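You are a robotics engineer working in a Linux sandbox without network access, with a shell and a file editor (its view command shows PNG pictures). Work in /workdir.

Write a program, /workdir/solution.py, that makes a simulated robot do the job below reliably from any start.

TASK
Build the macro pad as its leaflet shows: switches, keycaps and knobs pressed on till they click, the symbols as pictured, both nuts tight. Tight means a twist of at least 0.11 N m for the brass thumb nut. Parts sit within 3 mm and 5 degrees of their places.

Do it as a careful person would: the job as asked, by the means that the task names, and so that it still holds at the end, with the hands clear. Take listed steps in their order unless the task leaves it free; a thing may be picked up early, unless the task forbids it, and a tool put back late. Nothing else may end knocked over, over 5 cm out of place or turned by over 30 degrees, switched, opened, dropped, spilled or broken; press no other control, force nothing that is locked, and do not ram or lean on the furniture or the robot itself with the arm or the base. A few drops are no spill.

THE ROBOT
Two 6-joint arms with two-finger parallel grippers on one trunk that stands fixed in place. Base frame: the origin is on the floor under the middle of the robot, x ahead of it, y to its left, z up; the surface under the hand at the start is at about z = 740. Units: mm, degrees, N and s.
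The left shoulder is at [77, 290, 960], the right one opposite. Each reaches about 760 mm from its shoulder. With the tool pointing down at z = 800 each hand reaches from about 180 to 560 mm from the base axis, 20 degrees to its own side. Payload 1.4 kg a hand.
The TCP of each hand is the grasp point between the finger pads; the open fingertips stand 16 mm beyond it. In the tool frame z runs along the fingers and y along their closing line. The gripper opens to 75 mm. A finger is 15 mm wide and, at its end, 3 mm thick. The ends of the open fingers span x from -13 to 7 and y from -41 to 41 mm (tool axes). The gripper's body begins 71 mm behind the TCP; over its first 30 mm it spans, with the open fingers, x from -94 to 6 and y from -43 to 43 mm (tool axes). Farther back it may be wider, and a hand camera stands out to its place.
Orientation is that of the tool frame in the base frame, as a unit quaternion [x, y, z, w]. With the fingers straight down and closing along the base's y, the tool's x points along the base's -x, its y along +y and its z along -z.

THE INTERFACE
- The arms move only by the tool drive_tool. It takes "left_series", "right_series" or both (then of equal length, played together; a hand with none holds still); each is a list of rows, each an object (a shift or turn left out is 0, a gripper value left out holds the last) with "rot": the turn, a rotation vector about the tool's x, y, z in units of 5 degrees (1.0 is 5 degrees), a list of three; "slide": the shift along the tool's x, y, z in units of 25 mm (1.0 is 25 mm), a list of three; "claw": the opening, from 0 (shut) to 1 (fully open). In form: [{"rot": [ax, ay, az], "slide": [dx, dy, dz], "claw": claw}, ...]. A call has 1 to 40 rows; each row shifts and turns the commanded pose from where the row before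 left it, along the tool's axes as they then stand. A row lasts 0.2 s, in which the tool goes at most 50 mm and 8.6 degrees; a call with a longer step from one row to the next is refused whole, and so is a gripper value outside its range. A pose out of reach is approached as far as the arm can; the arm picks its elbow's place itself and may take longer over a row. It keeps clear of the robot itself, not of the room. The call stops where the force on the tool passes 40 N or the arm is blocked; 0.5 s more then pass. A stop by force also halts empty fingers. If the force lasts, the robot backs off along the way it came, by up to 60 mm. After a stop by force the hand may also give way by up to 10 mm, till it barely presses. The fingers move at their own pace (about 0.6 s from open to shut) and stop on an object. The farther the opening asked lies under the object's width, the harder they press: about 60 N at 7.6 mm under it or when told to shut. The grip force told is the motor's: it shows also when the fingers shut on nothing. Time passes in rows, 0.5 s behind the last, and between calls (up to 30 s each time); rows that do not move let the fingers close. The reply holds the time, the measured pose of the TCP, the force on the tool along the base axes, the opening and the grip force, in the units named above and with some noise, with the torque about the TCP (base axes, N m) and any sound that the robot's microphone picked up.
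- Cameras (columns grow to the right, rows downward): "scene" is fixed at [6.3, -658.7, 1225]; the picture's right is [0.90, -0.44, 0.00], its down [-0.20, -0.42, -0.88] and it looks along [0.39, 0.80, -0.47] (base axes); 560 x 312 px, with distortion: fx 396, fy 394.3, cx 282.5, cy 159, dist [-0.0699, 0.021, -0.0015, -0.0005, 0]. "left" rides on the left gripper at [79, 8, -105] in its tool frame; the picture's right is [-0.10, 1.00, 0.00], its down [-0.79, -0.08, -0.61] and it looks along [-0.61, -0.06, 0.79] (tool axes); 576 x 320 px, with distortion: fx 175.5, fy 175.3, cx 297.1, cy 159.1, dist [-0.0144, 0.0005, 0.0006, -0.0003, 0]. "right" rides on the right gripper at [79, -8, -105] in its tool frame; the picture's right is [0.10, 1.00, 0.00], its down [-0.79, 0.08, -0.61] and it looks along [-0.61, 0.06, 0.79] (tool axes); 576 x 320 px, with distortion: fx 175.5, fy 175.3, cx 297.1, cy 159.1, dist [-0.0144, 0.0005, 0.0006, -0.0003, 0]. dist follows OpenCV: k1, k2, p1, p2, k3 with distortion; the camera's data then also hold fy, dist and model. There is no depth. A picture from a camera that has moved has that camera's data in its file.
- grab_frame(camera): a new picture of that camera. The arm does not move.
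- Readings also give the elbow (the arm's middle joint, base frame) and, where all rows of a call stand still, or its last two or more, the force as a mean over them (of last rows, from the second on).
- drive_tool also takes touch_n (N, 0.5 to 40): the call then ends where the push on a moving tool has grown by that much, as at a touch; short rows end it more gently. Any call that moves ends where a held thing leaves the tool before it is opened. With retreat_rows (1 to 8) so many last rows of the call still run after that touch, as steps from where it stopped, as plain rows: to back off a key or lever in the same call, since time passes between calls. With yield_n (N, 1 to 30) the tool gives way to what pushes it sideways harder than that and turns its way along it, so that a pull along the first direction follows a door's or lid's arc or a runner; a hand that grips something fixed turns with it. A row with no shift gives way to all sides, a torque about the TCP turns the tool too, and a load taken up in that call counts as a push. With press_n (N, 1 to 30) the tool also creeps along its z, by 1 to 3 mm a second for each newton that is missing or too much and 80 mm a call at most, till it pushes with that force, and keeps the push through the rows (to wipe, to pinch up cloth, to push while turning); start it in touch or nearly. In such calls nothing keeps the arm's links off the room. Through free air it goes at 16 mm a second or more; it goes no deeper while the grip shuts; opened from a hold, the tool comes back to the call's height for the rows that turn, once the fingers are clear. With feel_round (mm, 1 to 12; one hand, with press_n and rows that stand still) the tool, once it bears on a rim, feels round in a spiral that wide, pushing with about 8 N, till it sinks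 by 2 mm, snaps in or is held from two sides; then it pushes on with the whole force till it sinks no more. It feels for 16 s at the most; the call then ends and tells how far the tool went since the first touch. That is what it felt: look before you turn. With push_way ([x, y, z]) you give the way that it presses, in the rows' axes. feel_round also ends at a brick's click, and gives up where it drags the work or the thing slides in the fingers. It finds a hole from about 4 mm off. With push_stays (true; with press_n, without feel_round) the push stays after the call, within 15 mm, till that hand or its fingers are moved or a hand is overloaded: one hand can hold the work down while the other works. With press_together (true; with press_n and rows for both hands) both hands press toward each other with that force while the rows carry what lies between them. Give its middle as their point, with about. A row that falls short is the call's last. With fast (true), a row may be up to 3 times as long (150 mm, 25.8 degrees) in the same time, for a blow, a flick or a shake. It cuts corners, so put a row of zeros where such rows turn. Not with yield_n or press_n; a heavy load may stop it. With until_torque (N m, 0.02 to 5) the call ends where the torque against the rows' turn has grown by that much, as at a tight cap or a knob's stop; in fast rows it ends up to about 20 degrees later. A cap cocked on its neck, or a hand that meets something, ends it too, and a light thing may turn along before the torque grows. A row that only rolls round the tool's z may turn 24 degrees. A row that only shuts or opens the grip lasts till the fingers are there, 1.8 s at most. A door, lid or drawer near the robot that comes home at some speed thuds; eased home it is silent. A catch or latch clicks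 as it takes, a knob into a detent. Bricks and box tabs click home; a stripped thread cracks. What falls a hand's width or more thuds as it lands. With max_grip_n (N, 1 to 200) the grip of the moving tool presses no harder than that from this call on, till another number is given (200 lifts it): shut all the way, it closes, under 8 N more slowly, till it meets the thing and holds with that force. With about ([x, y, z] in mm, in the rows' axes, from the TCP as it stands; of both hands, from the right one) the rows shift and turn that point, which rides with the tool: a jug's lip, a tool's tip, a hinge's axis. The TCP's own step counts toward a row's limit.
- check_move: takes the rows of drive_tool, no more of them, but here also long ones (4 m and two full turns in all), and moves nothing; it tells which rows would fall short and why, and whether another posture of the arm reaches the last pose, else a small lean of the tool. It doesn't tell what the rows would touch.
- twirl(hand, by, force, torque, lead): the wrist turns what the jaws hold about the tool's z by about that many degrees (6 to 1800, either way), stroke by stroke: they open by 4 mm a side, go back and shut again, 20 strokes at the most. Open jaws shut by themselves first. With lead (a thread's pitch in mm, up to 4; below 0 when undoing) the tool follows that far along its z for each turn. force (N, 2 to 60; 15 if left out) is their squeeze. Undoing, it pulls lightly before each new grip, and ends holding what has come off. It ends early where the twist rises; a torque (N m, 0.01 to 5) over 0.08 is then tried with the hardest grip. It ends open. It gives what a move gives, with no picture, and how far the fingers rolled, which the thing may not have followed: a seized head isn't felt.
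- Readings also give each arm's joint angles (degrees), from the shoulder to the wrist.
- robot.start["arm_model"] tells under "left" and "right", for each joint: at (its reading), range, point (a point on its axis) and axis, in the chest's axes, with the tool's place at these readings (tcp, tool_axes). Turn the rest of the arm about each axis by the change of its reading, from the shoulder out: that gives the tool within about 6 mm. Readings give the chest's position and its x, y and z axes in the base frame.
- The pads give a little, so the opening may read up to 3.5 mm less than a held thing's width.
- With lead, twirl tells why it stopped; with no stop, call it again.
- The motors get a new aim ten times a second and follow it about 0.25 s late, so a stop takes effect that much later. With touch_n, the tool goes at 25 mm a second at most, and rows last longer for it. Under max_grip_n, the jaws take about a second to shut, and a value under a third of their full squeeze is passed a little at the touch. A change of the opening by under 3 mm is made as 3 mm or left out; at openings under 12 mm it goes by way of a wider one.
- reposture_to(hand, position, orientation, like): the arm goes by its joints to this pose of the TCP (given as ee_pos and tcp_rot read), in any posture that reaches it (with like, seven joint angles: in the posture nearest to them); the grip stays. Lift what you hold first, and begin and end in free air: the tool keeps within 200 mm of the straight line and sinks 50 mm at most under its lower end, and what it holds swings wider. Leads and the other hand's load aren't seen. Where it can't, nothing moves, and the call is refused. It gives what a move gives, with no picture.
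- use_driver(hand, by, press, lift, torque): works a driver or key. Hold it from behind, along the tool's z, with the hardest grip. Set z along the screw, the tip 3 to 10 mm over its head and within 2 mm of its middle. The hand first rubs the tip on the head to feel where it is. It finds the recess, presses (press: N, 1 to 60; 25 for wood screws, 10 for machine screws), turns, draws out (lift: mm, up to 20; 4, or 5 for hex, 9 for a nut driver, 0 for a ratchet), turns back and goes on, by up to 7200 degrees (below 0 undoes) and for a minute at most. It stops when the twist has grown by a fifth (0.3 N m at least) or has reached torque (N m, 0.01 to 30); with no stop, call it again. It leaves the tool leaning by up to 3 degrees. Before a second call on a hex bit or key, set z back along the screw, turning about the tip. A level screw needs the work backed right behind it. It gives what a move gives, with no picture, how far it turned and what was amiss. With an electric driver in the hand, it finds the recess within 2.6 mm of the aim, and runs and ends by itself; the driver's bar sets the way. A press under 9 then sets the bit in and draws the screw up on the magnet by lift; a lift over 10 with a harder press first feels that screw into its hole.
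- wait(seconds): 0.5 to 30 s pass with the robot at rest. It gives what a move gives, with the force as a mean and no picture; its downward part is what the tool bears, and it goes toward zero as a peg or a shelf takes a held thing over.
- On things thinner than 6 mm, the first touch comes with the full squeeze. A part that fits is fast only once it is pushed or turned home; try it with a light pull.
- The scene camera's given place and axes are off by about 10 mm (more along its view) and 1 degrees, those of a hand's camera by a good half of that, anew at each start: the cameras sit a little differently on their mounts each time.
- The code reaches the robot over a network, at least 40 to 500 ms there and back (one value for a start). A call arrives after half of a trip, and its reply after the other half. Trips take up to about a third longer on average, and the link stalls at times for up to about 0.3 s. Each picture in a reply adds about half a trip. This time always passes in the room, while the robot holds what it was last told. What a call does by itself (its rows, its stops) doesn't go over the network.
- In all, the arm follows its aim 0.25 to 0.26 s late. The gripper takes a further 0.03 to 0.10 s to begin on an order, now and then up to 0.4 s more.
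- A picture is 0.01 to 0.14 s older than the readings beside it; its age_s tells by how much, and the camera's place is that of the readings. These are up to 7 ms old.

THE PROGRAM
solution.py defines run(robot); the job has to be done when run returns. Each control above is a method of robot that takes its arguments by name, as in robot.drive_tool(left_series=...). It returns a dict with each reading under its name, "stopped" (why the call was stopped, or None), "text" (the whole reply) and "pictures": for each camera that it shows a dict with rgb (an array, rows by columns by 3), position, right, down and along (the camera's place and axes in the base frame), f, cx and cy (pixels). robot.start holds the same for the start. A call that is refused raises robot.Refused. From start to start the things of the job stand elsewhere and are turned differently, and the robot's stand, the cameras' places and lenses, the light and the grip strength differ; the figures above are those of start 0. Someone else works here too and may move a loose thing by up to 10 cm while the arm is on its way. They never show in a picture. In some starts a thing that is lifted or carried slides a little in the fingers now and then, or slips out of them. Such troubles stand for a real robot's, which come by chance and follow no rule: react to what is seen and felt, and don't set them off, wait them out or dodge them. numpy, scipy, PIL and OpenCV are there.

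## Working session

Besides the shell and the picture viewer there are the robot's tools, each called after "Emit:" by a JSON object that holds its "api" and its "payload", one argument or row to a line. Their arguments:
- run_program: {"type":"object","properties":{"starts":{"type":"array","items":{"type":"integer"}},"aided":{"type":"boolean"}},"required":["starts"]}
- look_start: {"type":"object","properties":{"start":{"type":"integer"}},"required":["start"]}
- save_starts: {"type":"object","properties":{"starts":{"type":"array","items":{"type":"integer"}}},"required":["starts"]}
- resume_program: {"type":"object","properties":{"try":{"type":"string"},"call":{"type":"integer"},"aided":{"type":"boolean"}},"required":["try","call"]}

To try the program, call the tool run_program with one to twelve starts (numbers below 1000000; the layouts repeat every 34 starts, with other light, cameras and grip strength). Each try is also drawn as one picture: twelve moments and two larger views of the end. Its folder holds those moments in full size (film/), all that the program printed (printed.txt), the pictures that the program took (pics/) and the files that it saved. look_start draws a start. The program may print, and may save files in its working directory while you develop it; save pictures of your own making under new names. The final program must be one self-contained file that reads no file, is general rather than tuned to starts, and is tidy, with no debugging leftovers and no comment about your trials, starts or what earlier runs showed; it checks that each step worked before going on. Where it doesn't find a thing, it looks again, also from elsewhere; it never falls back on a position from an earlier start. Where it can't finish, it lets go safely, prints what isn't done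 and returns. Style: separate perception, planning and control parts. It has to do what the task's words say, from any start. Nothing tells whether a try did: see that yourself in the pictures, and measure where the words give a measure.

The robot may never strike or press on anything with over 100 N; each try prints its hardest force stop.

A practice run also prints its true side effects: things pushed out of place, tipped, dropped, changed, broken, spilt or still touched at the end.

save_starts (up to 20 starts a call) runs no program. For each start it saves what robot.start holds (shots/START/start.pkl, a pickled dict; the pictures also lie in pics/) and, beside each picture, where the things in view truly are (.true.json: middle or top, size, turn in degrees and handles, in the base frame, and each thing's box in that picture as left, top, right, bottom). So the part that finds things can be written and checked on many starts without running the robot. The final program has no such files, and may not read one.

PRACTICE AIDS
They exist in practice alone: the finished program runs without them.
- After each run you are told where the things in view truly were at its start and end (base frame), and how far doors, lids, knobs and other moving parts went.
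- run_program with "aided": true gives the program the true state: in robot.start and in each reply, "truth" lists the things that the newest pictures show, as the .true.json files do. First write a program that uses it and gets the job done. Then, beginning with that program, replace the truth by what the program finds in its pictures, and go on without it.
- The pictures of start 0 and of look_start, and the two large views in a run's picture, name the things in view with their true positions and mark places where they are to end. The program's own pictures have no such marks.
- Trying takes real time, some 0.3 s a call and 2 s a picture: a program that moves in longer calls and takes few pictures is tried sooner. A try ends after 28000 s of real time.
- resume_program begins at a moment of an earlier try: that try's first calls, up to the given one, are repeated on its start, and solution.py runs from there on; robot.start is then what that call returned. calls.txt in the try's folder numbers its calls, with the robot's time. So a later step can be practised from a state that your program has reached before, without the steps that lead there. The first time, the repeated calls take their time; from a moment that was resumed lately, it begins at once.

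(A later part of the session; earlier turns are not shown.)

Emit:
{"api": "run_program", "payload": {
  "starts": [323,324,325,327,328,329,330,331,332,333,334,335],
  "aided": true
}}

```text
start 323: the program ran to its end; ended at 2873 s after 1335 calls; force stops 0; side effects: none; picture: runs/055_start323/film.png
truly, at the start (base frame, mm): wooden top frame middle [315.0, -20.0, 765.0], turned -90.0 degrees; key switch middle [321.0, 143.0, 760.0], turned -29.0 degrees; key switch middle [215.0, -26.0, 747.0], turned -136.0 degrees; key switch middle [261.0, 160.0, 760.0], turned 163.0 degrees; key switch middle [223.0, 87.0, 748.0], turned -51.0 degrees; key switch middle [294.0, 313.0, 747.0], turned -35.0 degrees; brass thumb nut middle [507.0, 267.0, 747.0], turned -6.0 degrees; brass thumb nut middle [381.0, 291.0, 747.0], turned -120.0 degrees; white keycap middle [492.0, -193.0, 758.0], turned -105.0 degrees; green keycap middle [556.0, 0.0, 746.0], turned 64.0 degrees; red keycap middle [212.0, -268.0, 746.0], turned 146.0 degrees; blue keycap middle [492.0, -347.0, 746.0], turned 3.0 degrees; yellow keycap middle [441.0, -278.0, 758.0], turned 85.0 degrees; encoder knob middle [531.0, -105.0, 748.0], turned -177.0 degrees; encoder knob middle [490.0, -264.0, 760.0], turned 141.0 degrees; macro pad board middle [375.0, -20.0, 751.0], turned -90.0 degrees
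truly, at the end (base frame, mm): wooden top frame middle [434.0, -18.0, 775.0], turned -90.0 degrees; key switch middle [434.0, 44.0, 774.0], turned -90.0 degrees; key switch middle [434.0, -13.0, 774.0], turned -90.0 degrees; key switch middle [435.0, 63.0, 774.0], turned 0.0 degrees; key switch middle [434.0, 6.0, 774.0], turned 90.0 degrees; brass thumb nut middle [434.0, -137.0, 785.0], turned -114.0 degrees; brass thumb nut middle [435.0, 99.0, 785.0], turned 1.0 degrees; white keycap middle [435.0, 63.0, 785.0], turned -89.0 degrees; green keycap middle [434.0, 44.0, 785.0], turned -90.0 degrees; red keycap middle [434.0, 25.0, 785.0], turned -90.0 degrees; blue keycap middle [434.0, 6.0, 785.0], turned -90.0 degrees; yellow keycap middle [434.0, -13.0, 785.0], turned -89.0 degrees; encoder knob middle [434.0, -53.0, 787.0], turned -162.0 degrees; encoder knob middle [434.0, -93.0, 787.0], turned 176.0 degrees
trying again: the case is not where it was
failed [] left 0 calls 1335

start 324: the program ran to its end; ended at 4052 s after 2411 calls; force stops 0; side effects: none; picture: runs/055_start324/film.png
truly, at the start (base frame, mm): wooden top frame middle [465.0, -20.0, 765.0], turned -90.0 degrees; key switch middle [460.0, 303.0, 748.0], turned 58.0 degrees; key switch middle [527.0, 158.0, 760.0], turned -26.0 degrees; key switch middle [438.0, 236.0, 760.0], turned -95.0 degrees; key switch middle [380.0, 224.0, 748.0], turned 81.0 degrees; key switch middle [384.0, 81.0, 748.0], turned -32.0 degrees; brass thumb nut middle [514.0, 329.0, 747.0], turned -37.0 degrees; brass thumb nut middle [416.0, 148.0, 759.0], turned 155.0 degrees; white keycap middle [680.0, -55.0, 746.0], turned 49.0 degrees; green keycap middle [421.0, -212.0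, 758.0], turned 61.0 degrees; red keycap middle [701.0, -307.0, 746.0], turned -43.0 degrees; blue keycap middle [609.0, -301.0, 758.0], turned 112.0 degrees; yellow keycap middle [537.0, -349.0, 746.0], turned -178.0 degrees; encoder knob middle [380.0, -85.0, 748.0], turned -65.0 degrees; encoder knob middle [384.0, -333.0, 748.0], turned 83.0 degrees; macro pad board middle [525.0, -20.0, 751.0], turned -90.0 degrees
truly, at the end (base frame, mm): wooden top frame middle [541.0, -24.0, 775.0], turned -90.0 degrees; key switch middle [541.0, -18.0, 774.0], turned 1.0 degrees; key switch middle [541.0, 39.0, 774.0], turned 2.0 degrees; key switch middle [541.0, 20.0, 774.0], turned 1.0 degrees; key switch middle [541.0, 1.0, 774.0], turned 90.0 degrees; key switch middle [540.0, 58.0, 774.0], turned 91.0 degrees; brass thumb nut middle [543.0, -142.0, 785.0], turned 13.0 degrees; brass thumb nut middle [540.0, 94.0, 785.0], turned -120.0 degrees; white keycap middle [719.0, -85.0, 746.0], turned -8.0 degrees; green keycap middle [430.0, -196.0, 758.0], turned 45.0 degrees; red keycap middle [541.0, 20.0, 785.0], turned -88.0 degrees; blue keycap middle [609.0, -301.0, 758.0], turned 112.0 degrees; yellow keycap middle [537.0, -349.0, 746.0], turned -178.0 degrees; encoder knob middle [380.0, -85.0, 748.0], turned -65.0 degrees; encoder knob middle [384.0, -333.0, 748.0], turned 83.0 degrees
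trying again: something has slipped out of the fingers
trying again: a part cannot be gripped where it lies
trying again: a part cannot be gripped where it lies
trying again: the switch does not go in
trying again: the switch does not go in
trying again: the switch does not go in
trying again: the switch does not go in
trying again: the switch does not go in
trying again: the switch does not go in
trying again: the switch does not go in
trying again: the nut does not go in
trying again: the nut does not go in
TimeoutError('limit')
failed ['the green keycap'] left 5 calls 2412

start 325: the program ran to its end; ended at 2589 s after 1526 calls; force stops 0; side effects: none; picture: runs/055_start325/film.png
truly, at the start (base frame, mm): wooden top frame middle [415.0, -70.0, 765.0], turned -90.0 degrees; key switch middle [371.0, 164.0, 760.0], turned -12.0 degrees; key switch middle [638.0, 144.0, 748.0], turned -14.0 degrees; key switch middle [437.0, 142.0, 760.0], turned -121.0 degrees; key switch middle [335.0, -60.0, 748.0], turned -25.0 degrees; key switch middle [318.0, 55.0, 748.0], turned 31.0 degrees; brass thumb nut middle [509.0, 89.0, 759.0], turned -13.0 degrees; brass thumb nut middle [499.0, 252.0, 747.0], turned 90.0 degrees; white keycap middle [619.0, -6.0, 746.0], turned 33.0 degrees; green keycap middle [357.0, -262.0, 758.0], turned -101.0 degrees; red keycap middle [441.0, -365.0, 758.0], turned 139.0 degrees; blue keycap middle [385.0, -431.0, 746.0], turned 32.0 degrees; yellow keycap middle [630.0, -411.0, 746.0], turned 173.0 degrees; encoder knob middle [474.0, -115.0, 760.0], turned -135.0 degrees; encoder knob middle [607.0, -325.0, 748.0], turned -92.0 degrees
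truly, at the end (base frame, mm): wooden top frame middle [496.0, -69.0, 775.0], turned -87.0 degrees; key switch middle [496.0, -63.0, 774.0], turned -86.0 degrees; key switch middle [492.0, 13.0, 774.0], turned -87.0 degrees; brass thumb nut middle [490.0, 49.0, 785.0], turned -20.0 degrees; brass thumb nut middle [504.0, -187.0, 785.0], turned 121.0 degrees; white keycap middle [492.0, 13.0, 785.0], turned -86.0 degrees; green keycap middle [493.0, -6.0, 785.0], turned -87.0 degrees; red keycap middle [494.0, -25.0, 785.0], turned -87.0 degrees; blue keycap middle [495.0, -44.0, 785.0], turned -86.0 degrees; yellow keycap middle [496.0, -63.0, 785.0], turned -89.0 degrees; encoder knob middle [499.0, -103.0, 787.0], turned -42.0 degrees; encoder knob middle [501.0, -143.0, 787.0], turned -164.0 degrees
trying again: the switch does not go in
failed [] left 0 calls 1526

start 327: the program ran to its end; ended at 2547 s after 1507 calls; force stops 1, the hardest at 40 N; side effects: none; picture: runs/055_start327/film.png
truly, at the start (base frame, mm): wooden top frame middle [415.0, 80.0, 765.0], turned -90.0 degrees; key switch middle [622.0, 280.0, 748.0], turned -167.0 degrees; key switch middle [475.0, 219.0, 760.0], turned 176.0 degrees; key switch middle [448.0, 351.0, 760.0], turned 38.0 degrees; key switch middle [487.0, 441.0, 748.0], turned 38.0 degrees; key switch middle [443.0, 251.0, 760.0], turned -47.0 degrees; brass thumb nut middle [621.0, 143.0, 747.0], turned 110.0 degrees; brass thumb nut middle [539.0, 425.0, 747.0], turned 112.0 degrees; white keycap middle [619.0, 19.0, 746.0], turned 173.0 degrees; green keycap middle [651.0, 83.0, 746.0], turned 125.0 degrees; red keycap middle [569.0, -256.0, 746.0], turned 178.0 degrees;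 blue keycap middle [305.0, -196.0, 746.0], turned -166.0 degrees; yellow keycap middle [514.0, -219.0, 758.0], turned -113.0 degrees; encoder knob middle [315.0, 154.0, 748.0], turned -79.0 degrees; encoder knob middle [429.0, -141.0, 760.0], turned -77.0 degrees
truly, at the end (base frame, mm): wooden top frame middle [498.0, 80.0, 775.0], turned -91.0 degrees; key switch middle [500.0, 161.0, 774.0], turned 179.0 degrees; key switch middle [499.0, 123.0, 774.0], turned -2.0 degrees; key switch middle [499.0, 104.0, 774.0], turned -2.0 degrees; key switch middle [500.0, 142.0, 774.0], turned -92.0 degrees; brass thumb nut middle [495.0, -39.0, 785.0], turned 47.0 degrees; brass thumb nut middle [501.0, 197.0, 785.0], turned 64.0 degrees; white keycap middle [500.0, 161.0, 785.0], turned -90.0 degrees; green keycap middle [500.0, 142.0, 785.0], turned -91.0 degrees; red keycap middle [499.0, 123.0, 785.0], turned -91.0 degrees; blue keycap middle [499.0, 104.0, 785.0], turned -91.0 degrees; yellow keycap middle [498.0, 85.0, 785.0], turned -90.0 degrees; encoder knob middle [497.0, 45.0, 787.0], turned -64.0 degrees; encoder knob middle [496.0, 5.0, 787.0], turned 11.0 degrees
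trying again: the fingers do not get round the white keycap
trying again: the white keycap does not lie well in the fingers
trying again: the yellow keycap does not lie well in the fingers
failed [] left 0 calls 1507

start 328: the program ran to its end; ended at 2314 s after 1167 calls; force stops 0; side effects: none; picture: runs/055_start328/film.png
truly, at the start (base frame, mm): wooden top frame middle [365.0, 30.0, 765.0], turned -90.0 degrees; key switch middle [588.0, 254.0, 748.0], turned -147.0 degrees; key switch middle [306.0, 208.0, 760.0], turned 151.0 degrees; key switch middle [437.0, 236.0, 764.0], turned 134.0 degrees; key switch middle [397.0, 230.0, 760.0], turned -113.0 degrees; key switch middle [446.0, 378.0, 748.0], turned -138.0 degrees; brass thumb nut middle [267.0, 238.0, 747.0], turned 161.0 degrees; brass thumb nut middle [341.0, 316.0, 759.0], turned -147.0 degrees; white keycap middle [612.0, -206.0, 746.0], turned -179.0 degrees; green keycap middle [592.0, 38.0, 746.0], turned 49.0 degrees; red keycap middle [267.0, -276.0, 746.0], turned 30.0 degrees; blue keycap middle [660.0, -238.0, 746.0], turned -36.0 degrees; yellow keycap middle [305.0, -324.0, 746.0], turned 60.0 degrees; encoder knob middle [293.0, 66.0, 748.0], turned 105.0 degrees; encoder knob middle [294.0, -224.0, 748.0], turned 104.0 degrees; macro pad board middle [425.0, 30.0, 751.0], turned -90.0 degrees
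truly, at the end (base frame, mm): wooden top frame middle [454.0, 29.0, 775.0], turned -89.0 degrees; brass thumb nut middle [456.0, -89.0, 785.0], turned -23.0 degrees; brass thumb nut middle [453.0, 147.0, 785.0], turned 19.0 degrees; white keycap middle [453.0, 111.0, 785.0], turned -89.0 degrees; green keycap middle [454.0, 92.0, 785.0], turned -89.0 degrees; red keycap middle [454.0, 73.0, 785.0], turned -90.0 degrees; blue keycap middle [454.0, 54.0, 785.0], turned -90.0 degrees; yellow keycap middle [454.0, 35.0, 785.0], turned -90.0 degrees; encoder knob middle [455.0, -5.0, 787.0], turned 45.0 degrees; encoder knob middle [455.0, -45.0, 787.0], turned 44.0 degrees
trying again: the nut is not where it was
failed [] left 0 calls 1167

start 329: the program ran to its end; ended at 2797 s after 1391 calls; force stops 0; side effects: none; picture: runs/055_start329/film.png
truly, at the start (base frame, mm): wooden top frame middle [365.0, 30.0, 765.0], turned -90.0 degrees; key switch middle [542.0, 352.0, 748.0], turned -63.0 degrees; key switch middle [564.0, -51.0, 748.0], turned -97.0 degrees; key switch middle [387.0, 188.0, 760.0], turned 110.0 degrees; key switch middle [284.0, 266.0, 748.0], turned 148.0 degrees; key switch middle [485.0, 216.0, 760.0], turned -26.0 degrees; brass thumb nut middle [312.0, 161.0, 759.0], turned -71.0 degrees; brass thumb nut middle [421.0, 198.0, 759.0], turned 169.0 degrees; white keycap middle [268.0, -63.0, 746.0], turned 45.0 degrees; green keycap middle [390.0, -155.0, 758.0], turned -153.0 degrees; red keycap middle [399.0, -205.0, 758.0], turned 142.0 degrees; blue keycap middle [577.0, -245.0, 746.0], turned 166.0 degrees; yellow keycap middle [531.0, -195.0, 758.0], turned -94.0 degrees; encoder knob middle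 [540.0, -107.0, 760.0], turned 136.0 degrees; encoder knob middle [472.0, -291.0, 748.0], turned -108.0 degrees; macro pad board middle [425.0, 30.0, 751.0], turned -90.0 degrees
truly, at the end (base frame, mm): wooden top frame middle [468.0, 30.0, 775.0], turned -91.0 degrees; brass thumb nut middle [467.0, -87.0, 785.0], turned -154.0 degrees; brass thumb nut middle [471.0, 149.0, 785.0], turned 154.0 degrees; white keycap middle [470.0, 113.0, 785.0], turned -91.0 degrees; green keycap middle [470.0, 94.0, 785.0], turned -90.0 degrees; red keycap middle [470.0, 75.0, 785.0], turned -91.0 degrees; blue keycap middle [469.0, 56.0, 785.0], turned -90.0 degrees; yellow keycap middle [469.0, 37.0, 785.0], turned -88.0 degrees; encoder knob middle [467.0, -43.0, 787.0], turned 134.0 degrees; encoder knob middle [468.0, -3.0, 787.0], turned -33.0 degrees
trying again: the red keycap does not go in
failed [] left 0 calls 1391

start 330: the program ran to its end; ended at 2727 s after 1207 calls; force stops 0; side effects: none; picture: runs/055_start330/film.png
truly, at the start (base frame, mm): wooden top frame middle [415.0, -70.0, 765.0], turned -90.0 degrees; key switch middle [346.0, 131.0, 748.0], turned -177.0 degrees; key switch middle [448.0, 137.0, 760.0], turned -5.0 degrees; key switch middle [475.0, 281.0, 748.0], turned -95.0 degrees; key switch middle [585.0, 104.0, 760.0], turned -141.0 degrees; key switch middle [429.0, 246.0, 748.0], turned 5.0 degrees; brass thumb nut middle [341.0, 23.0, 747.0], turned -173.0 degrees; brass thumb nut middle [587.0, -2.0, 759.0], turned 30.0 degrees; white keycap middle [610.0, -148.0, 746.0], turned 93.0 degrees; green keycap middle [633.0, -98.0, 746.0], turned -98.0 degrees; red keycap middle [397.0, -346.0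, 758.0], turned 84.0 degrees; blue keycap middle [370.0, -423.0, 746.0], turned -176.0 degrees; yellow keycap middle [572.0, -287.0, 758.0], turned -78.0 degrees; encoder knob middle [381.0, -236.0, 760.0], turned 77.0 degrees; encoder knob middle [440.0, -288.0, 760.0], turned 140.0 degrees; macro pad board middle [475.0, -70.0, 751.0], turned -90.0 degrees
truly, at the end (base frame, mm): wooden top frame middle [499.0, -70.0, 775.0], turned -89.0 degrees; key switch middle [498.0, -63.0, 774.0], turned -89.0 degrees; key switch middle [497.0, 13.0, 774.0], turned 1.0 degrees; key switch middle [497.0, -6.0, 774.0], turned -89.0 degrees; key switch middle [497.0, -25.0, 774.0], turned -179.0 degrees; key switch middle [498.0, -44.0, 774.0], turned 1.0 degrees; brass thumb nut middle [496.0, 49.0, 785.0], turned 66.0 degrees; brass thumb nut middle [500.0, -187.0, 785.0], turned -107.0 degrees; white keycap middle [497.0, 13.0, 785.0], turned -91.0 degrees; green keycap middle [497.0, -6.0, 785.0], turned -88.0 degrees; red keycap middle [497.0, -25.0, 785.0], turned -89.0 degrees; blue keycap middle [498.0, -44.0, 785.0], turned -89.0 degrees; yellow keycap middle [498.0, -63.0, 785.0], turned -89.0 degrees; encoder knob middle [499.0, -143.0, 787.0], turned 92.0 degrees; encoder knob middle [499.0, -103.0, 787.0], turned 171.0 degrees
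trying again: the frame does not lie flat on the case
failed [] left 0 calls 1207

start 331: the program ran to its end; ended at 2340 s after 1244 calls; force stops 0; side effects: none; picture: runs/055_start331/film.png
truly, at the start (base frame, mm): wooden top frame middle [415.0, 30.0, 765.0], turned -90.0 degrees; key switch middle [381.0, 275.0, 760.0], turned -159.0 degrees; key switch middle [615.0, 82.0, 747.0], turned -41.0 degrees; key switch middle [340.0, 158.0, 747.0], turned -92.0 degrees; key switch middle [606.0, -22.0, 748.0], turned -80.0 degrees; key switch middle [429.0, 367.0, 748.0], turned -34.0 degrees; brass thumb nut middle [639.0, 69.0, 747.0], turned 49.0 degrees; brass thumb nut middle [588.0, 184.0, 759.0], turned -101.0 degrees; white keycap middle [310.0, -103.0, 746.0], turned 112.0 degrees; green keycap middle [313.0, -56.0, 746.0], turned 153.0 degrees; red keycap middle [403.0, -261.0, 758.0], turned -92.0 degrees; blue keycap middle [539.0, -202.0, 758.0], turned 29.0 degrees; yellow keycap middle [340.0, -194.0, 746.0], turned -46.0 degrees; encoder knob middle [315.0, 40.0, 748.0], turned -56.0 degrees; encoder knob middle [494.0, -281.0, 748.0], turned -17.0 degrees; macro pad board middle [475.0, 30.0, 751.0], turned -90.0 degrees
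truly, at the end (base frame, mm): wooden top frame middle [492.0, 33.0, 775.0], turned -93.0 degrees; brass thumb nut middle [486.0, -85.0, 785.0], turned -12.0 degrees; brass thumb nut middle [499.0, 150.0, 785.0], turned -137.0 degrees; white keycap middle [497.0, 114.0, 785.0], turned -94.0 degrees; green keycap middle [496.0, 95.0, 785.0], turned -94.0 degrees; red keycap middle [495.0, 76.0, 785.0], turned -93.0 degrees; blue keycap middle [494.0, 57.0, 785.0], turned -92.0 degrees; yellow keycap middle [493.0, 38.0, 785.0], turned -93.0 degrees; encoder knob middle [491.0, -1.0, 787.0], turned -15.0 degrees; encoder knob middle [488.0, -41.0, 787.0], turned 10.0 degrees
failed [] left 0 calls 1244

start 332: the program ran to its end; ended at 2445 s after 1279 calls; force stops 0; side effects: none; picture: runs/055_start332/film.png
truly, at the start (base frame, mm): wooden top frame middle [365.0, -70.0, 765.0], turned -90.0 degrees; key switch middle [530.0, 135.0, 760.0], turned -179.0 degrees; key switch middle [437.0, 256.0, 748.0], turned 172.0 degrees; key switch middle [576.0, 220.0, 748.0], turned 89.0 degrees; key switch middle [374.0, 270.0, 748.0], turned -165.0 degrees; key switch middle [281.0, 5.0, 747.0], turned -85.0 degrees; brass thumb nut middle [291.0, -82.0, 748.0], turned 93.0 degrees; brass thumb nut middle [276.0, 160.0, 747.0], turned 87.0 degrees; white keycap middle [552.0, -90.0, 754.0], turned -56.0 degrees; green keycap middle [266.0, -223.0, 746.0], turned -13.0 degrees; red keycap middle [283.0, -401.0, 746.0], turned 95.0 degrees; blue keycap middle [416.0, -388.0, 749.0], turned 107.0 degrees; yellow keycap middle [357.0, -285.0, 758.0], turned -158.0 degrees; encoder knob middle [281.0, 39.0, 748.0], turned 43.0 degrees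; encoder knob middle [448.0, -317.0, 760.0], turned 22.0 degrees; macro pad board middle [425.0, -70.0, 751.0], turned -90.0 degrees
truly, at the end (base frame, mm): wooden top frame middle [451.0, -70.0, 775.0], turned -90.0 degrees; key switch middle [451.0, 13.0, 774.0], turned -179.0 degrees; key switch middle [451.0, -6.0, 774.0], turned 179.0 degrees; key switch middle [451.0, -44.0, 774.0], turned 91.0 degrees; key switch middle [451.0, -25.0, 774.0], turned 180.0 degrees; key switch middle [451.0, -63.0, 774.0], turned 180.0 degrees; brass thumb nut middle [452.0, -187.0, 785.0], turned 33.0 degrees; brass thumb nut middle [451.0, 49.0, 785.0], turned 29.0 degrees; white keycap middle [451.0, 13.0, 785.0], turned -89.0 degrees; green keycap middle [451.0, -6.0, 785.0], turned -89.0 degrees; red keycap middle [451.0, -25.0, 785.0], turned -91.0 degrees; blue keycap middle [451.0, -44.0, 785.0], turned -90.0 degrees; yellow keycap middle [451.0, -63.0, 785.0], turned -90.0 degrees; encoder knob middle [452.0, -103.0, 787.0], turned -107.0 degrees; encoder knob middle [452.0, -143.0, 787.0], turned 51.0 degrees
trying again: the white keycap is not where it was
trying again: the white keycap is not where it was
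trying again: the white keycap is not where it was
trying again: the white keycap is not where it was
trying again: the white keycap is not where it was
trying again: the white keycap is not where it was
trying again: the white keycap does not lie well in the fingers
failed [] left 0 calls 1279

start 333: the program ran to its end; ended at 2719 s after 1602 calls; force stops 0; side effects: none; picture: runs/055_start333/film.png
truly, at the start (base frame, mm): wooden top frame middle [415.0, 80.0, 765.0], turned -90.0 degrees; key switch middle [368.0, 298.0, 760.0], turned 0.0 degrees; key switch middle [380.0, 336.0, 760.0], turned -91.0 degrees; key switch middle [592.0, 300.0, 760.0], turned 178.0 degrees; key switch middle [638.0, 68.0, 748.0], turned 127.0 degrees; key switch middle [631.0, 139.0, 748.0], turned -117.0 degrees; brass thumb nut middle [376.0, 255.0, 759.0], turned -173.0 degrees; brass thumb nut middle [586.0, 376.0, 759.0], turned -77.0 degrees; white keycap middle [311.0, -61.0, 746.0], turned 3.0 degrees; green keycap middle [314.0, 98.0, 746.0], turned 113.0 degrees; red keycap middle [631.0, -246.0, 746.0], turned 64.0 degrees; blue keycap middle [633.0, -141.0, 746.0], turned 135.0 degrees; yellow keycap middle [370.0, -212.0, 758.0], turned -13.0 degrees; encoder knob middle [617.0, -56.0, 751.0], turned 97.0 degrees; encoder knob middle [465.0, -137.0, 760.0], turned 34.0 degrees; macro pad board middle [475.0, 80.0, 751.0], turned -90.0 degrees
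truly, at the end (base frame, mm): wooden top frame middle [497.0, 81.0, 775.0], turned -93.0 degrees; brass thumb nut middle [503.0, 199.0, 785.0], turned 154.0 degrees; brass thumb nut middle [491.0, -36.0, 785.0], turned -130.0 degrees; white keycap middle [501.0, 164.0, 785.0], turned -93.0 degrees; green keycap middle [500.0, 144.0, 785.0], turned -93.0 degrees; red keycap middle [499.0, 125.0, 785.0], turned -93.0 degrees; blue keycap middle [498.0, 106.0, 785.0], turned -93.0 degrees; yellow keycap middle [497.0, 87.0, 785.0], turned -93.0 degrees; encoder knob middle [493.0, 8.0, 787.0], turned -12.0 degrees; encoder knob middle [495.0, 48.0, 787.0], turned 150.0 degrees
trying again: something has slipped out of the fingers
trying again: the fingers do not get round the blue keycap
trying again: a pose is out of reach
trying again: a pose is out of reach
trying again: the fingers do not get round the knob
failed [] left 0 calls 1602

start 334: the program ran to its end; ended at 2850 s after 1392 calls; force stops 0; side effects: none; picture: runs/055_start334/film.png
truly, at the start (base frame, mm): wooden top frame middle [415.0, 130.0, 765.0], turned -90.0 degrees; key switch middle [478.0, 56.0, 760.0], turned -99.0 degrees; key switch middle [589.0, 47.0, 760.0], turned -155.0 degrees; key switch middle [644.0, 90.0, 748.0], turned -109.0 degrees; key switch middle [381.0, 322.0, 760.0], turned -116.0 degrees; key switch middle [396.0, 396.0, 760.0], turned 165.0 degrees; brass thumb nut middle [311.0, 195.0, 747.0], turned 106.0 degrees; brass thumb nut middle [319.0, 277.0, 747.0], turned 135.0 degrees; white keycap middle [508.0, -29.0, 758.0], turned 36.0 degrees; green keycap middle [317.0, 90.0, 746.0], turned -31.0 degrees; red keycap middle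 [597.0, -204.0, 746.0], turned 51.0 degrees; blue keycap middle [366.0, -124.0, 758.0], turned 121.0 degrees; yellow keycap middle [321.0, -198.0, 746.0], turned -168.0 degrees; encoder knob middle [591.0, -2.0, 760.0], turned 71.0 degrees; encoder knob middle [490.0, -145.0, 760.0], turned -58.0 degrees; macro pad board middle [475.0, 130.0, 751.0], turned -90.0 degrees
truly, at the end (base frame, mm): wooden top frame middle [495.0, 128.0, 775.0], turned -92.0 degrees; brass thumb nut middle [501.0, 247.0, 785.0], turned 105.0 degrees; brass thumb nut middle [491.0, 11.0, 785.0], turned 131.0 degrees; white keycap middle [500.0, 211.0, 785.0], turned -94.0 degrees; green keycap middle [499.0, 192.0, 785.0], turned -93.0 degrees; red keycap middle [498.0, 173.0, 785.0], turned -92.0 degrees; blue keycap middle [497.0, 154.0, 785.0], turned -92.0 degrees; yellow keycap middle [496.0, 135.0, 785.0], turned -93.0 degrees; encoder knob middle [495.0, 95.0, 787.0], turned 69.0 degrees; encoder knob middle [493.0, 55.0, 787.0], turned 59.0 degrees; macro pad board middle [475.0, 130.0, 751.0], turned -90.0 degrees; macro pad case middle [496.0, 129.0, 770.0], turned -92.0 degrees
trying again: something has slipped out of the fingers
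trying again: the blue keycap is not where it was
failed [] left 0 calls 1392

start 335: the program ran to its end; ended at 2317 s after 1131 calls; force stops 0; side effects: none; picture: runs/055_start335/film.png
truly, at the start (base frame, mm): wooden top frame middle [315.0, -20.0, 765.0], turned -90.0 degrees; key switch middle [533.0, -23.0, 748.0], turned -24.0 degrees; key switch middle [282.0, 264.0, 760.0], turned 175.0 degrees; key switch middle [540.0, 84.0, 748.0], turned -49.0 degrees; key switch middle [323.0, 186.0, 760.0], turned 26.0 degrees; key switch middle [370.0, 335.0, 748.0], turned -65.0 degrees; brass thumb nut middle [520.0, 23.0, 747.0], turned -118.0 degrees; brass thumb nut middle [535.0, 195.0, 747.0], turned -150.0 degrees; white keycap middle [541.0, -172.0, 746.0], turned -102.0 degrees; green keycap middle [475.0, -204.0, 758.0], turned -45.0 degrees; red keycap middle [208.0, -336.0, 746.0], turned 175.0 degrees; blue keycap middle [552.0, -258.0, 746.0], turned -128.0 degrees; yellow keycap middle [396.0, -314.0, 758.0], turned -158.0 degrees; encoder knob middle [257.0, -200.0, 760.0], turned -180.0 degrees; encoder knob middle [480.0, -356.0, 748.0], turned 165.0 degrees; macro pad board middle [375.0, -20.0, 751.0], turned -90.0 degrees
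truly, at the end (base frame, mm): wooden top frame middle [431.0, -20.0, 775.0], turned -91.0 degrees; brass thumb nut middle [430.0, -138.0, 785.0], turned 108.0 degrees; white keycap middle [432.0, 62.0, 785.0], turned -91.0 degrees; green keycap middle [432.0, 43.0, 785.0], turned -90.0 degrees; red keycap middle [432.0, 24.0, 785.0], turned -89.0 degrees; blue keycap middle [432.0, 5.0, 785.0], turned -90.0 degrees; yellow keycap middle [431.0, -14.0, 785.0], turned -90.0 degrees; encoder knob middle [431.0, -94.0, 787.0], turned 45.0 degrees; encoder knob middle [431.0, -54.0, 787.0], turned -151.0 degrees
trying again: the fingers do not get round the switch
trying again: the green keycap is not where it was
trying again: the blue keycap does not lie well in the fingers
failed [] left 0 calls 1131
```

```bash
cd /workdir/runs; d=$(ls -d 055_start324*); grep "TROUBLE\|DONE\|plan " $d/log.txt | cut -c1-150
```

```text
21 DONE finding the board clock 50 real 36 cpu 6
129 DONE finding the parts clock 391 real 497 cpu 79
129 plan move white keycap [155.4 -35.0 -5.7]y49t0 (right y10 l45 o35 sq0 c7.0) [-29.2 -194.8 19.4]y135t135 
155 TROUBLE something has slipped out of the fingers 
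193 TROUBLE a part cannot be gripped where it lies 
194 TROUBLE a part cannot be gripped where it lies 
195 plan drag 0 [17.0 118.3 19.9] 3.05 left -30.0 30.0 
222 plan drag 1 [17.0 -116.3 20.0] 2.22 right 30.0 20.0 
244 DONE drawing the case nearer clock 578 real 652 cpu 91
244 plan fit switch [2.3 178.2 8.0]y64t0 (left y-26 l30 o24 sq1 c0.0) 3.34 0.00 
348 TROUBLE the switch does not go in 
367 plan fit switch [-140.6 100.9 -4.0]y58t0 (left y-32 l-12 o25 sq1 c0.2) 5.74 90.0 
460 plan press 2.99 left -75.0 30.0 
478 DONE switch 1 clock 919 real 927 cpu 115
478 plan fit switch [-144.7 244.1 -3.7]y81t0 (left y-9 l30 o25 sq1 c0.0) 4.59 0.00 
572 TROUBLE the switch does not go in 
590 plan fit switch [-48.4 275.1 8.2]y45t0 (left y-45 l38 o25 sq1 c0.0) 6.78 -90.0 
687 TROUBLE the switch does not go in 
707 plan fit switch [-46.8 199.2 8.0]y76t0 (left y-104 l-25 o24 sq1 c1.2) 7.62 90.0 
818 TROUBLE the switch does not go in 
838 plan fit switch [-48.9 201.5 8.0]y76t0 (left y76 l30 o24 sq1 c0.5) 13.9 0.00 
940 TROUBLE the switch does not go in 
956 plan fit switch [-47.4 197.7 8.0]y60t0 (right y60 l38 o24 sq1 c0.8) 9.68 0.00 
1019 plan press 2.86 right 30.0 30.0 
1027 DONE switch 2 clock 1745 real 1601 cpu 166
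1027 plan fit switch [-86.7 256.0 8.0]y-5t0 (left y-95 l30 o24 sq1 c0.0) 4.59 0.00 
1138 plan press 2.21 left -60.0 30.0 
1154 DONE switch 3 clock 1926 real 1781 cpu 174
1154 plan fit switch [-64.8 322.7 -3.7]y58t0 (left y-32 l30 o25 sq1 c0.0) 4.90 0.00 
1243 TROUBLE the switch does not go in 
1261 plan fit switch [-50.5 276.6 8.2]y60t0 (left y60 l45 o25 sq1 c0.2) 11.3 -90.0 
1362 TROUBLE the switch does not go in 
1383 plan fit switch [-99.2 223.7 8.0]y43t0 (right y43 l38 o24 sq1 c1.0) 8.82 90.0 
1436 DONE switch 4 clock 2340 real 2225 cpu 198
1436 plan fit switch [-48.2 199.8 8.1]y76t0 (left y-14 l38 o24 sq1 c0.0) 6.37 0.00 
1526 plan press 2.21 left -30.0 30.0 
1539 DONE switch 5 clock 2486 real 2369 cpu 204
1539 plan frame 4.28 right [0.0 0.0 3.0]y0t0 [-0.0 -4.4 8.0]y-90t142 
1562 DONE the frame clock 2522 real 2406 cpu 205
1562 plan fit nut [-108.9 168.2 7.2]y0t0 (left y-105 l20 o27 sq1 c0.0) 1.43 -45.0 
1685 TROUBLE the nut does not go in 
1703 plan fit nut [-10.8 348.6 -4.8]y0t0 (left y-30 l20 o27 sq1 c0.0) 2.11 15.0 
1798 TROUBLE the nut does not go in 
1814 plan fit nut [-48.1 173.2 7.1]y0t0 (left y30 l20 o27 sq1 c0.2) 2.05 -15.0 
1903 plan stroke left 20.0 40.0 -85.0 
2040 DONE nut 1 clock 3364 real 3254 cpu 238
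2040 plan fit nut [-72.5 24.5 7.1]y0t0 (right y-60 l0 o27 sq1 c0.0) 0.28 120 
2091 plan stroke right 10.0 80.0 -45.0 
2293 DONE nut 2 clock 3877 real 3636 cpu 248
2293 plan move red keycap [174.6 -286.7 -5.5]y-43t0 (right y30 l45 o32 sq0 c2.9) [89.6 -225.0 18.4]y-180t135 
2344 plan fit red keycap [95.8 -226.1 6.3]y-89t0 (right y1 l30 o28 sq1 c0.1) 4.58 0.00 
2388 DONE the red keycap clock 4009 real 3720 cpu 256
2388 plan move green keycap [-103.8 -192.1 6.5]y61t0 (right y61 l0 o28 sq1 c0.0) [-95.3 -176.3 19.4]y120t180 
```

```bash
cd /workdir/runs; d=$(ls -d 055_start324*); awk '$1>=244 && $1<=478' $d/log.txt | grep -v "reply" | cut -c1-170 | head -120
```

```text
244 DONE drawing the case nearer clock 578 real 652 cpu 91
244 plan fit switch [2.3 178.2 8.0]y64t0 (left y-26 l30 o24 sq1 c0.0) 3.34 0.00 
247 hover 558 549 552 0 [1.9 178.1 8.0]y64t0 [2.3 177.9 7.7]y64t0 #247 <sw [2 178 8] y-26 t0>
274 closed 13.6 14.5 [-1.0 -0.3 -1.4][0.1 -0.1 -0.2] [7.1 0.0 15.6] wanted [5.0 0.0 14.7] <sw [2 178 8] y-26 t0> case[21.5 -2.1]0.2
276    held 638 -0.95 0.00 -0.00 
278    held 562 0.04 0.00 -0.00 
285    held 356 -0.92 0.00 -0.00 
285 gauge [-15.0 0.0] [0.9 -4.7 0.8] 1.90 [6.2 -0.0 16.2] #285 <sw [8 75 29] y0 t2> case[21.8 -1.9]0.2
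287    held 379 -0.10 0.00 -0.00 
287 gauge [-15.0 0.0] [-0.1 -0.9 -0.1] 5.20 [6.4 -0.0 15.9] #287 <sw [6 79 28] y0 t2> case[21.8 -1.6]0.2
292 peck [0.00 0.00] [-0.5 -1.6 0.3] 2.00 0 #292 <sw [21 78 29] y0 t2> case[21.7 -1.4]0.3
294 peck [0.00 0.00] [-0.8 0.0 -0.5] 1.40 0 #294 <sw [20 80 28] y1 t2> case[21.7 -1.4]0.2
296 peck [0.00 0.00] [-0.9 -0.2 1.0] 1.00 0 #296 <sw [20 80 29] y1 t2> case[21.7 -1.5]0.3
298 peck [0.00 0.00] [0.3 -0.1 1.4] 1.30 0 #298 <sw [21 80 30] y1 t2> case[21.7 -1.4]0.2
300 peck [0.1 -0.6] [0.2 -0.6 2.1] 1.20 0 #300 <sw [21 79 31] y1 t2> case[21.7 -1.4]0.2
302 peck [0.8 0.6] [-0.2 0.7 1.4] 1.80 0 #302 <sw [22 81 30] y1 t2> case[21.7 -1.3]0.2
304 peck [-1.4 -0.1] [1.1 1.7 1.5] 1.80 0 #304 <sw [21 82 30] y1 t2> case[21.7 -1.4]0.2
306 peck [1.4 -0.5] [0.5 -1.4 1.8] 1.80 0 #306 <sw [23 78 30] y1 t2> case[21.8 -1.3]0.2
308 peck [-0.5 1.0] [0.6 0.1 1.7] 1.40 0 #308 <sw [21 81 30] y0 t2> case[21.8 -1.3]0.2
310 peck [-0.9 -1.0] [0.2 0.2 1.4] 1.50 0 #310 <sw [21 79 30] y1 t2> case[21.8 -1.4]0.3
319    held 379 -0.29 0.00 -0.00 
319 gauge [-15.0 0.0] [0.8 1.4 1.3] 1.20 [5.2 -0.0 18.2] #319 <sw [7 82 30] y1 t2> case[21.9 -1.3]0.2
321    held 387 -0.04 0.00 -0.00 
321 gauge [-15.0 0.0] [-0.2 -0.5 -1.1] 2.00 [6.5 -0.0 16.1] #321 <sw [4 80 29] y1 t2> case[21.9 -1.3]0.2
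323    held 386 0.18 0.00 -0.00 
323 gauge [-15.0 0.0] [-1.4 1.7 -0.2] 2.60 [6.6 -0.0 15.8] #323 <sw [5 82 28] y1 t2> case[21.9 -1.2]0.2
328 peck [2.0 0.4] [1.6 0.4 1.6] 1.70 0 #328 <sw [25 81 30] y1 t2> case[21.8 -1.3]0.2
330 peck [-2.0 0.5] [-0.3 -0.5 1.0] 2.60 0 #330 <sw [19 80 29] y1 t2> case[21.8 -1.3]0.2
332 peck [1.0 -1.2] [-0.5 -0.8 1.3] 2.10 0 #332 <sw [22 78 30] y1 t2> case[21.8 -1.3]0.2
334 peck [0.7 1.3] [0.8 -0.6 1.9] 1.40 0 #334 <sw [23 81 30] y1 t2> case[21.8 -1.4]0.2
336 peck [-2.2 -0.7] [1.6 1.3 1.6] 2.30 0 #336 <sw [21 81 30] y1 t2> case[21.8 -1.4]0.2
338 peck [2.6 -0.3] [-1.4 0.4 1.1] 1.40 0 #338 <sw [23 80 29] y1 t2> case[21.9 -1.4]0.2
340 peck [-1.6 1.3] [-1.9 -0.1 0.1] 2.30 0 #340 <sw [18 81 28] y1 t2> case[21.9 -1.4]0.2
342 peck [-0.4 -1.6] [0.5 -1.2 0.2] 4.60 0 #342 <sw [21 77 28] y1 t2> case[21.8 -1.3]0.2
344 peck [2.2 1.1] [-0.7 -0.8 0.2] 1.90 0 #344 <sw [23 80 29] y1 t2> case[21.9 -1.4]0.2
346 peck [-3.0 0.1] [0.7 0.2 0.7] 1.70 0 #346 <sw [19 80 29] y1 t2> case[21.9 -1.3]0.2
348 peck [2.2 -1.3] [0.1 0.7 0.2] 1.50 0 #348 <sw [24 80 28] y1 t2> case[21.9 -1.4]0.2
348 TROUBLE the switch does not go in 
351    held 836 -0.37 0.00 -0.00 
359 put [-47.1 199.7 8.2]y165t1 [-0.9 0.3 -0.1][0.3 0.1 0.1] <sw [-48 199 12] y76 t2> case[21.9 -1.4]0.2
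367 inspect [-47.1 199.7 8.0] 3 682 switch [-46.8 199.2 8.0]y76t0 (#363 #365 #367) <sw [-47 199 8] y76 t0>
367 spots 
367 plan fit switch [-140.6 100.9 -4.0]y58t0 (left y-32 l-12 o25 sq1 c0.2) 5.74 90.0 
369 hover 736 733 717 0 [-140.4 101.2 -4.0]y58t0 [-140.6 100.9 -4.0]y58t0 #369 <sw [-141 101 -4] y-32 t0>
384 closed 14.3 14.5 [-0.1 0.4 0.1][-0.1 0.0 0.1] [1.0 0.0 16.0] wanted [-0.4 -0.0 15.0] <sw [-141 101 -4] y-32 t0> case[21.9 -1.4]0.2
386    held 566 -1.48 0.00 -0.00 
388    held 340 0.04 0.00 -0.00 
397    held 355 -0.13 0.00 -0.00 
397 gauge [-15.0 6.0] [2.0 -3.5 0.1] 0.10 [-0.1 -0.0 15.3] #397 <sw [8 83 28] y90 t1> case[21.6 -1.5]0.3
399    held 330 -0.00 0.00 -0.00 
399 gauge [-15.0 6.0] [-0.7 -1.7 -0.0] 2.90 [-0.1 -0.0 15.3] #399 <sw [5 85 28] y90 t0> case[21.5 -1.5]0.3
404 peck [0.00 0.00] [-3.1 0.4 -0.0] 3.70 0 #404 <sw [18 81 28] y90 t0> case[21.6 -1.6]0.3
406 peck [0.00 0.00] [0.3 -1.4 -0.2] 3.10 0 #406 <sw [21 79 28] y90 t1> case[21.6 -1.6]0.3
408 peck [0.00 0.00] [0.3 -0.5 -1.1] 1.70 0 #408 <sw [21 80 27] y90 t0> case[21.7 -1.6]0.3
410 peck [0.00 0.00] [-0.9 1.4 -0.1] 2.80 0 #410 <sw [20 82 28] y90 t0> case[21.7 -1.6]0.2
412 peck [0.6 0.1] [-1.2 -0.3 0.1] 1.50 0 #412 <sw [20 80 28] y90 t0> case[21.7 -1.6]0.2
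414 peck [-0.6 0.4] [-1.6 -0.2 -0.1] 1.50 0 #414 <sw [19 81 28] y90 t0> case[21.7 -1.7]0.2
416 peck [0.1 -0.8] [1.4 0.0 -0.1] 2.60 0 #416 <sw [22 80 28] y90 t0> case[21.7 -1.6]0.2
418 peck [0.5 0.8] [-0.2 -0.7 -0.8] 1.50 0 #418 <sw [21 80 27] y90 t0> case[21.7 -1.6]0.2
420 peck [-1.0 -0.3] [0.3 0.1 -0.9] 0.60 0 #420 <sw [20 80 27] y90 t0> case[21.7 -1.6]0.2
422 peck [1.0 -0.5] [0.7 0.1 1.1] 1.70 0 #422 <sw [23 80 29] y90 t0> case[21.6 -1.6]0.2
433    held 370 0.08 0.00 -0.00 
433 gauge [-15.0 6.0] [2.3 1.0 0.3] 1.80 [-0.3 -0.0 15.5] #433 <sw [8 87 28] y90 t0> case[21.5 -1.6]0.2
435    held 370 -0.08 0.00 -0.00 
435 gauge [-15.0 6.0] [-1.9 1.8 -0.2] 1.60 [-0.1 -0.0 15.3] #435 <sw [4 88 28] y90 t1> case[21.5 -1.6]0.2
440 peck [-0.4 1.1] [1.4 -0.0 2.2] 1.80 0 #440 <sw [22 81 30] y90 t0> case[21.6 -1.6]0.2
442 peck [-0.5 -1.2] [-0.5 -0.1 2.8] 1.50 0 #442 <sw [20 79 31] y90 t0> case[21.6 -1.6]0.2
444 peck [1.2 0.6] [-0.7 -1.3 0.2] 1.40 0 #444 <sw [21 80 29] y90 t0> case[21.6 -1.7]0.2
446 peck [-1.3 0.4] [0.6 -1.1 -0.1] 1.20 0 #446 <sw [20 80 28] y90 t0> case[21.6 -1.6]0.2
448 peck [0.7 -1.3] [-0.21 0.14 -0.19] 1.80 0 #448 <sw [21 79 28] y90 t0> case[21.7 -1.7]0.2
450 peck [0.3 1.5] [-0.15 0.21 -0.04] 1.90 0 #450 <sw [21 82 28] y90 t0> case[21.6 -1.6]0.2
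452 peck [-1.3 -0.9] [0.04 0.07 0.01] 0.80 0 #452 <sw [20 79 28] y91 t0> case[21.6 -1.6]0.2
454 peck [1.6 -0.2] [-2.0 -0.1 -1.3] 1.30 0 #454 <sw [21 80 27] y90 t0> case[21.7 -1.7]0.3
456    held 350 0.29 0.00 -0.00 
456 pressed 0 4.86 0.29 #456 <sw [21 80 23] y90 t1> case[21.7 -1.6]0.3
460    height 692 698 [-0.5 -0.4 -4.2] [20.9 80.1 23.4]y0t0 (#460) 
460 seen -4.20 <-> case[21.6 -1.6]0.2
460 plan press 2.99 left -75.0 30.0 
472 top 16 [1.7 -2.8 2.0] <sw [21 80 23] y91 t0> case[21.7 -1.8]0.3
474 top 16 [-0.8 -1.9 3.9] <sw [21 80 23] y91 t0> case[21.7 -1.8]0.3
476 top 16 [-0.5 -0.3 2.2] <sw [21 80 23] y91 t0> case[21.7 -1.7]0.3
478 DONE switch 1 clock 919 real 927 cpu 115
478 plan fit switch [-144.7 244.1 -3.7]y81t0 (left y-9 l30 o25 sq1 c0.0) 4.59 0.00 
```

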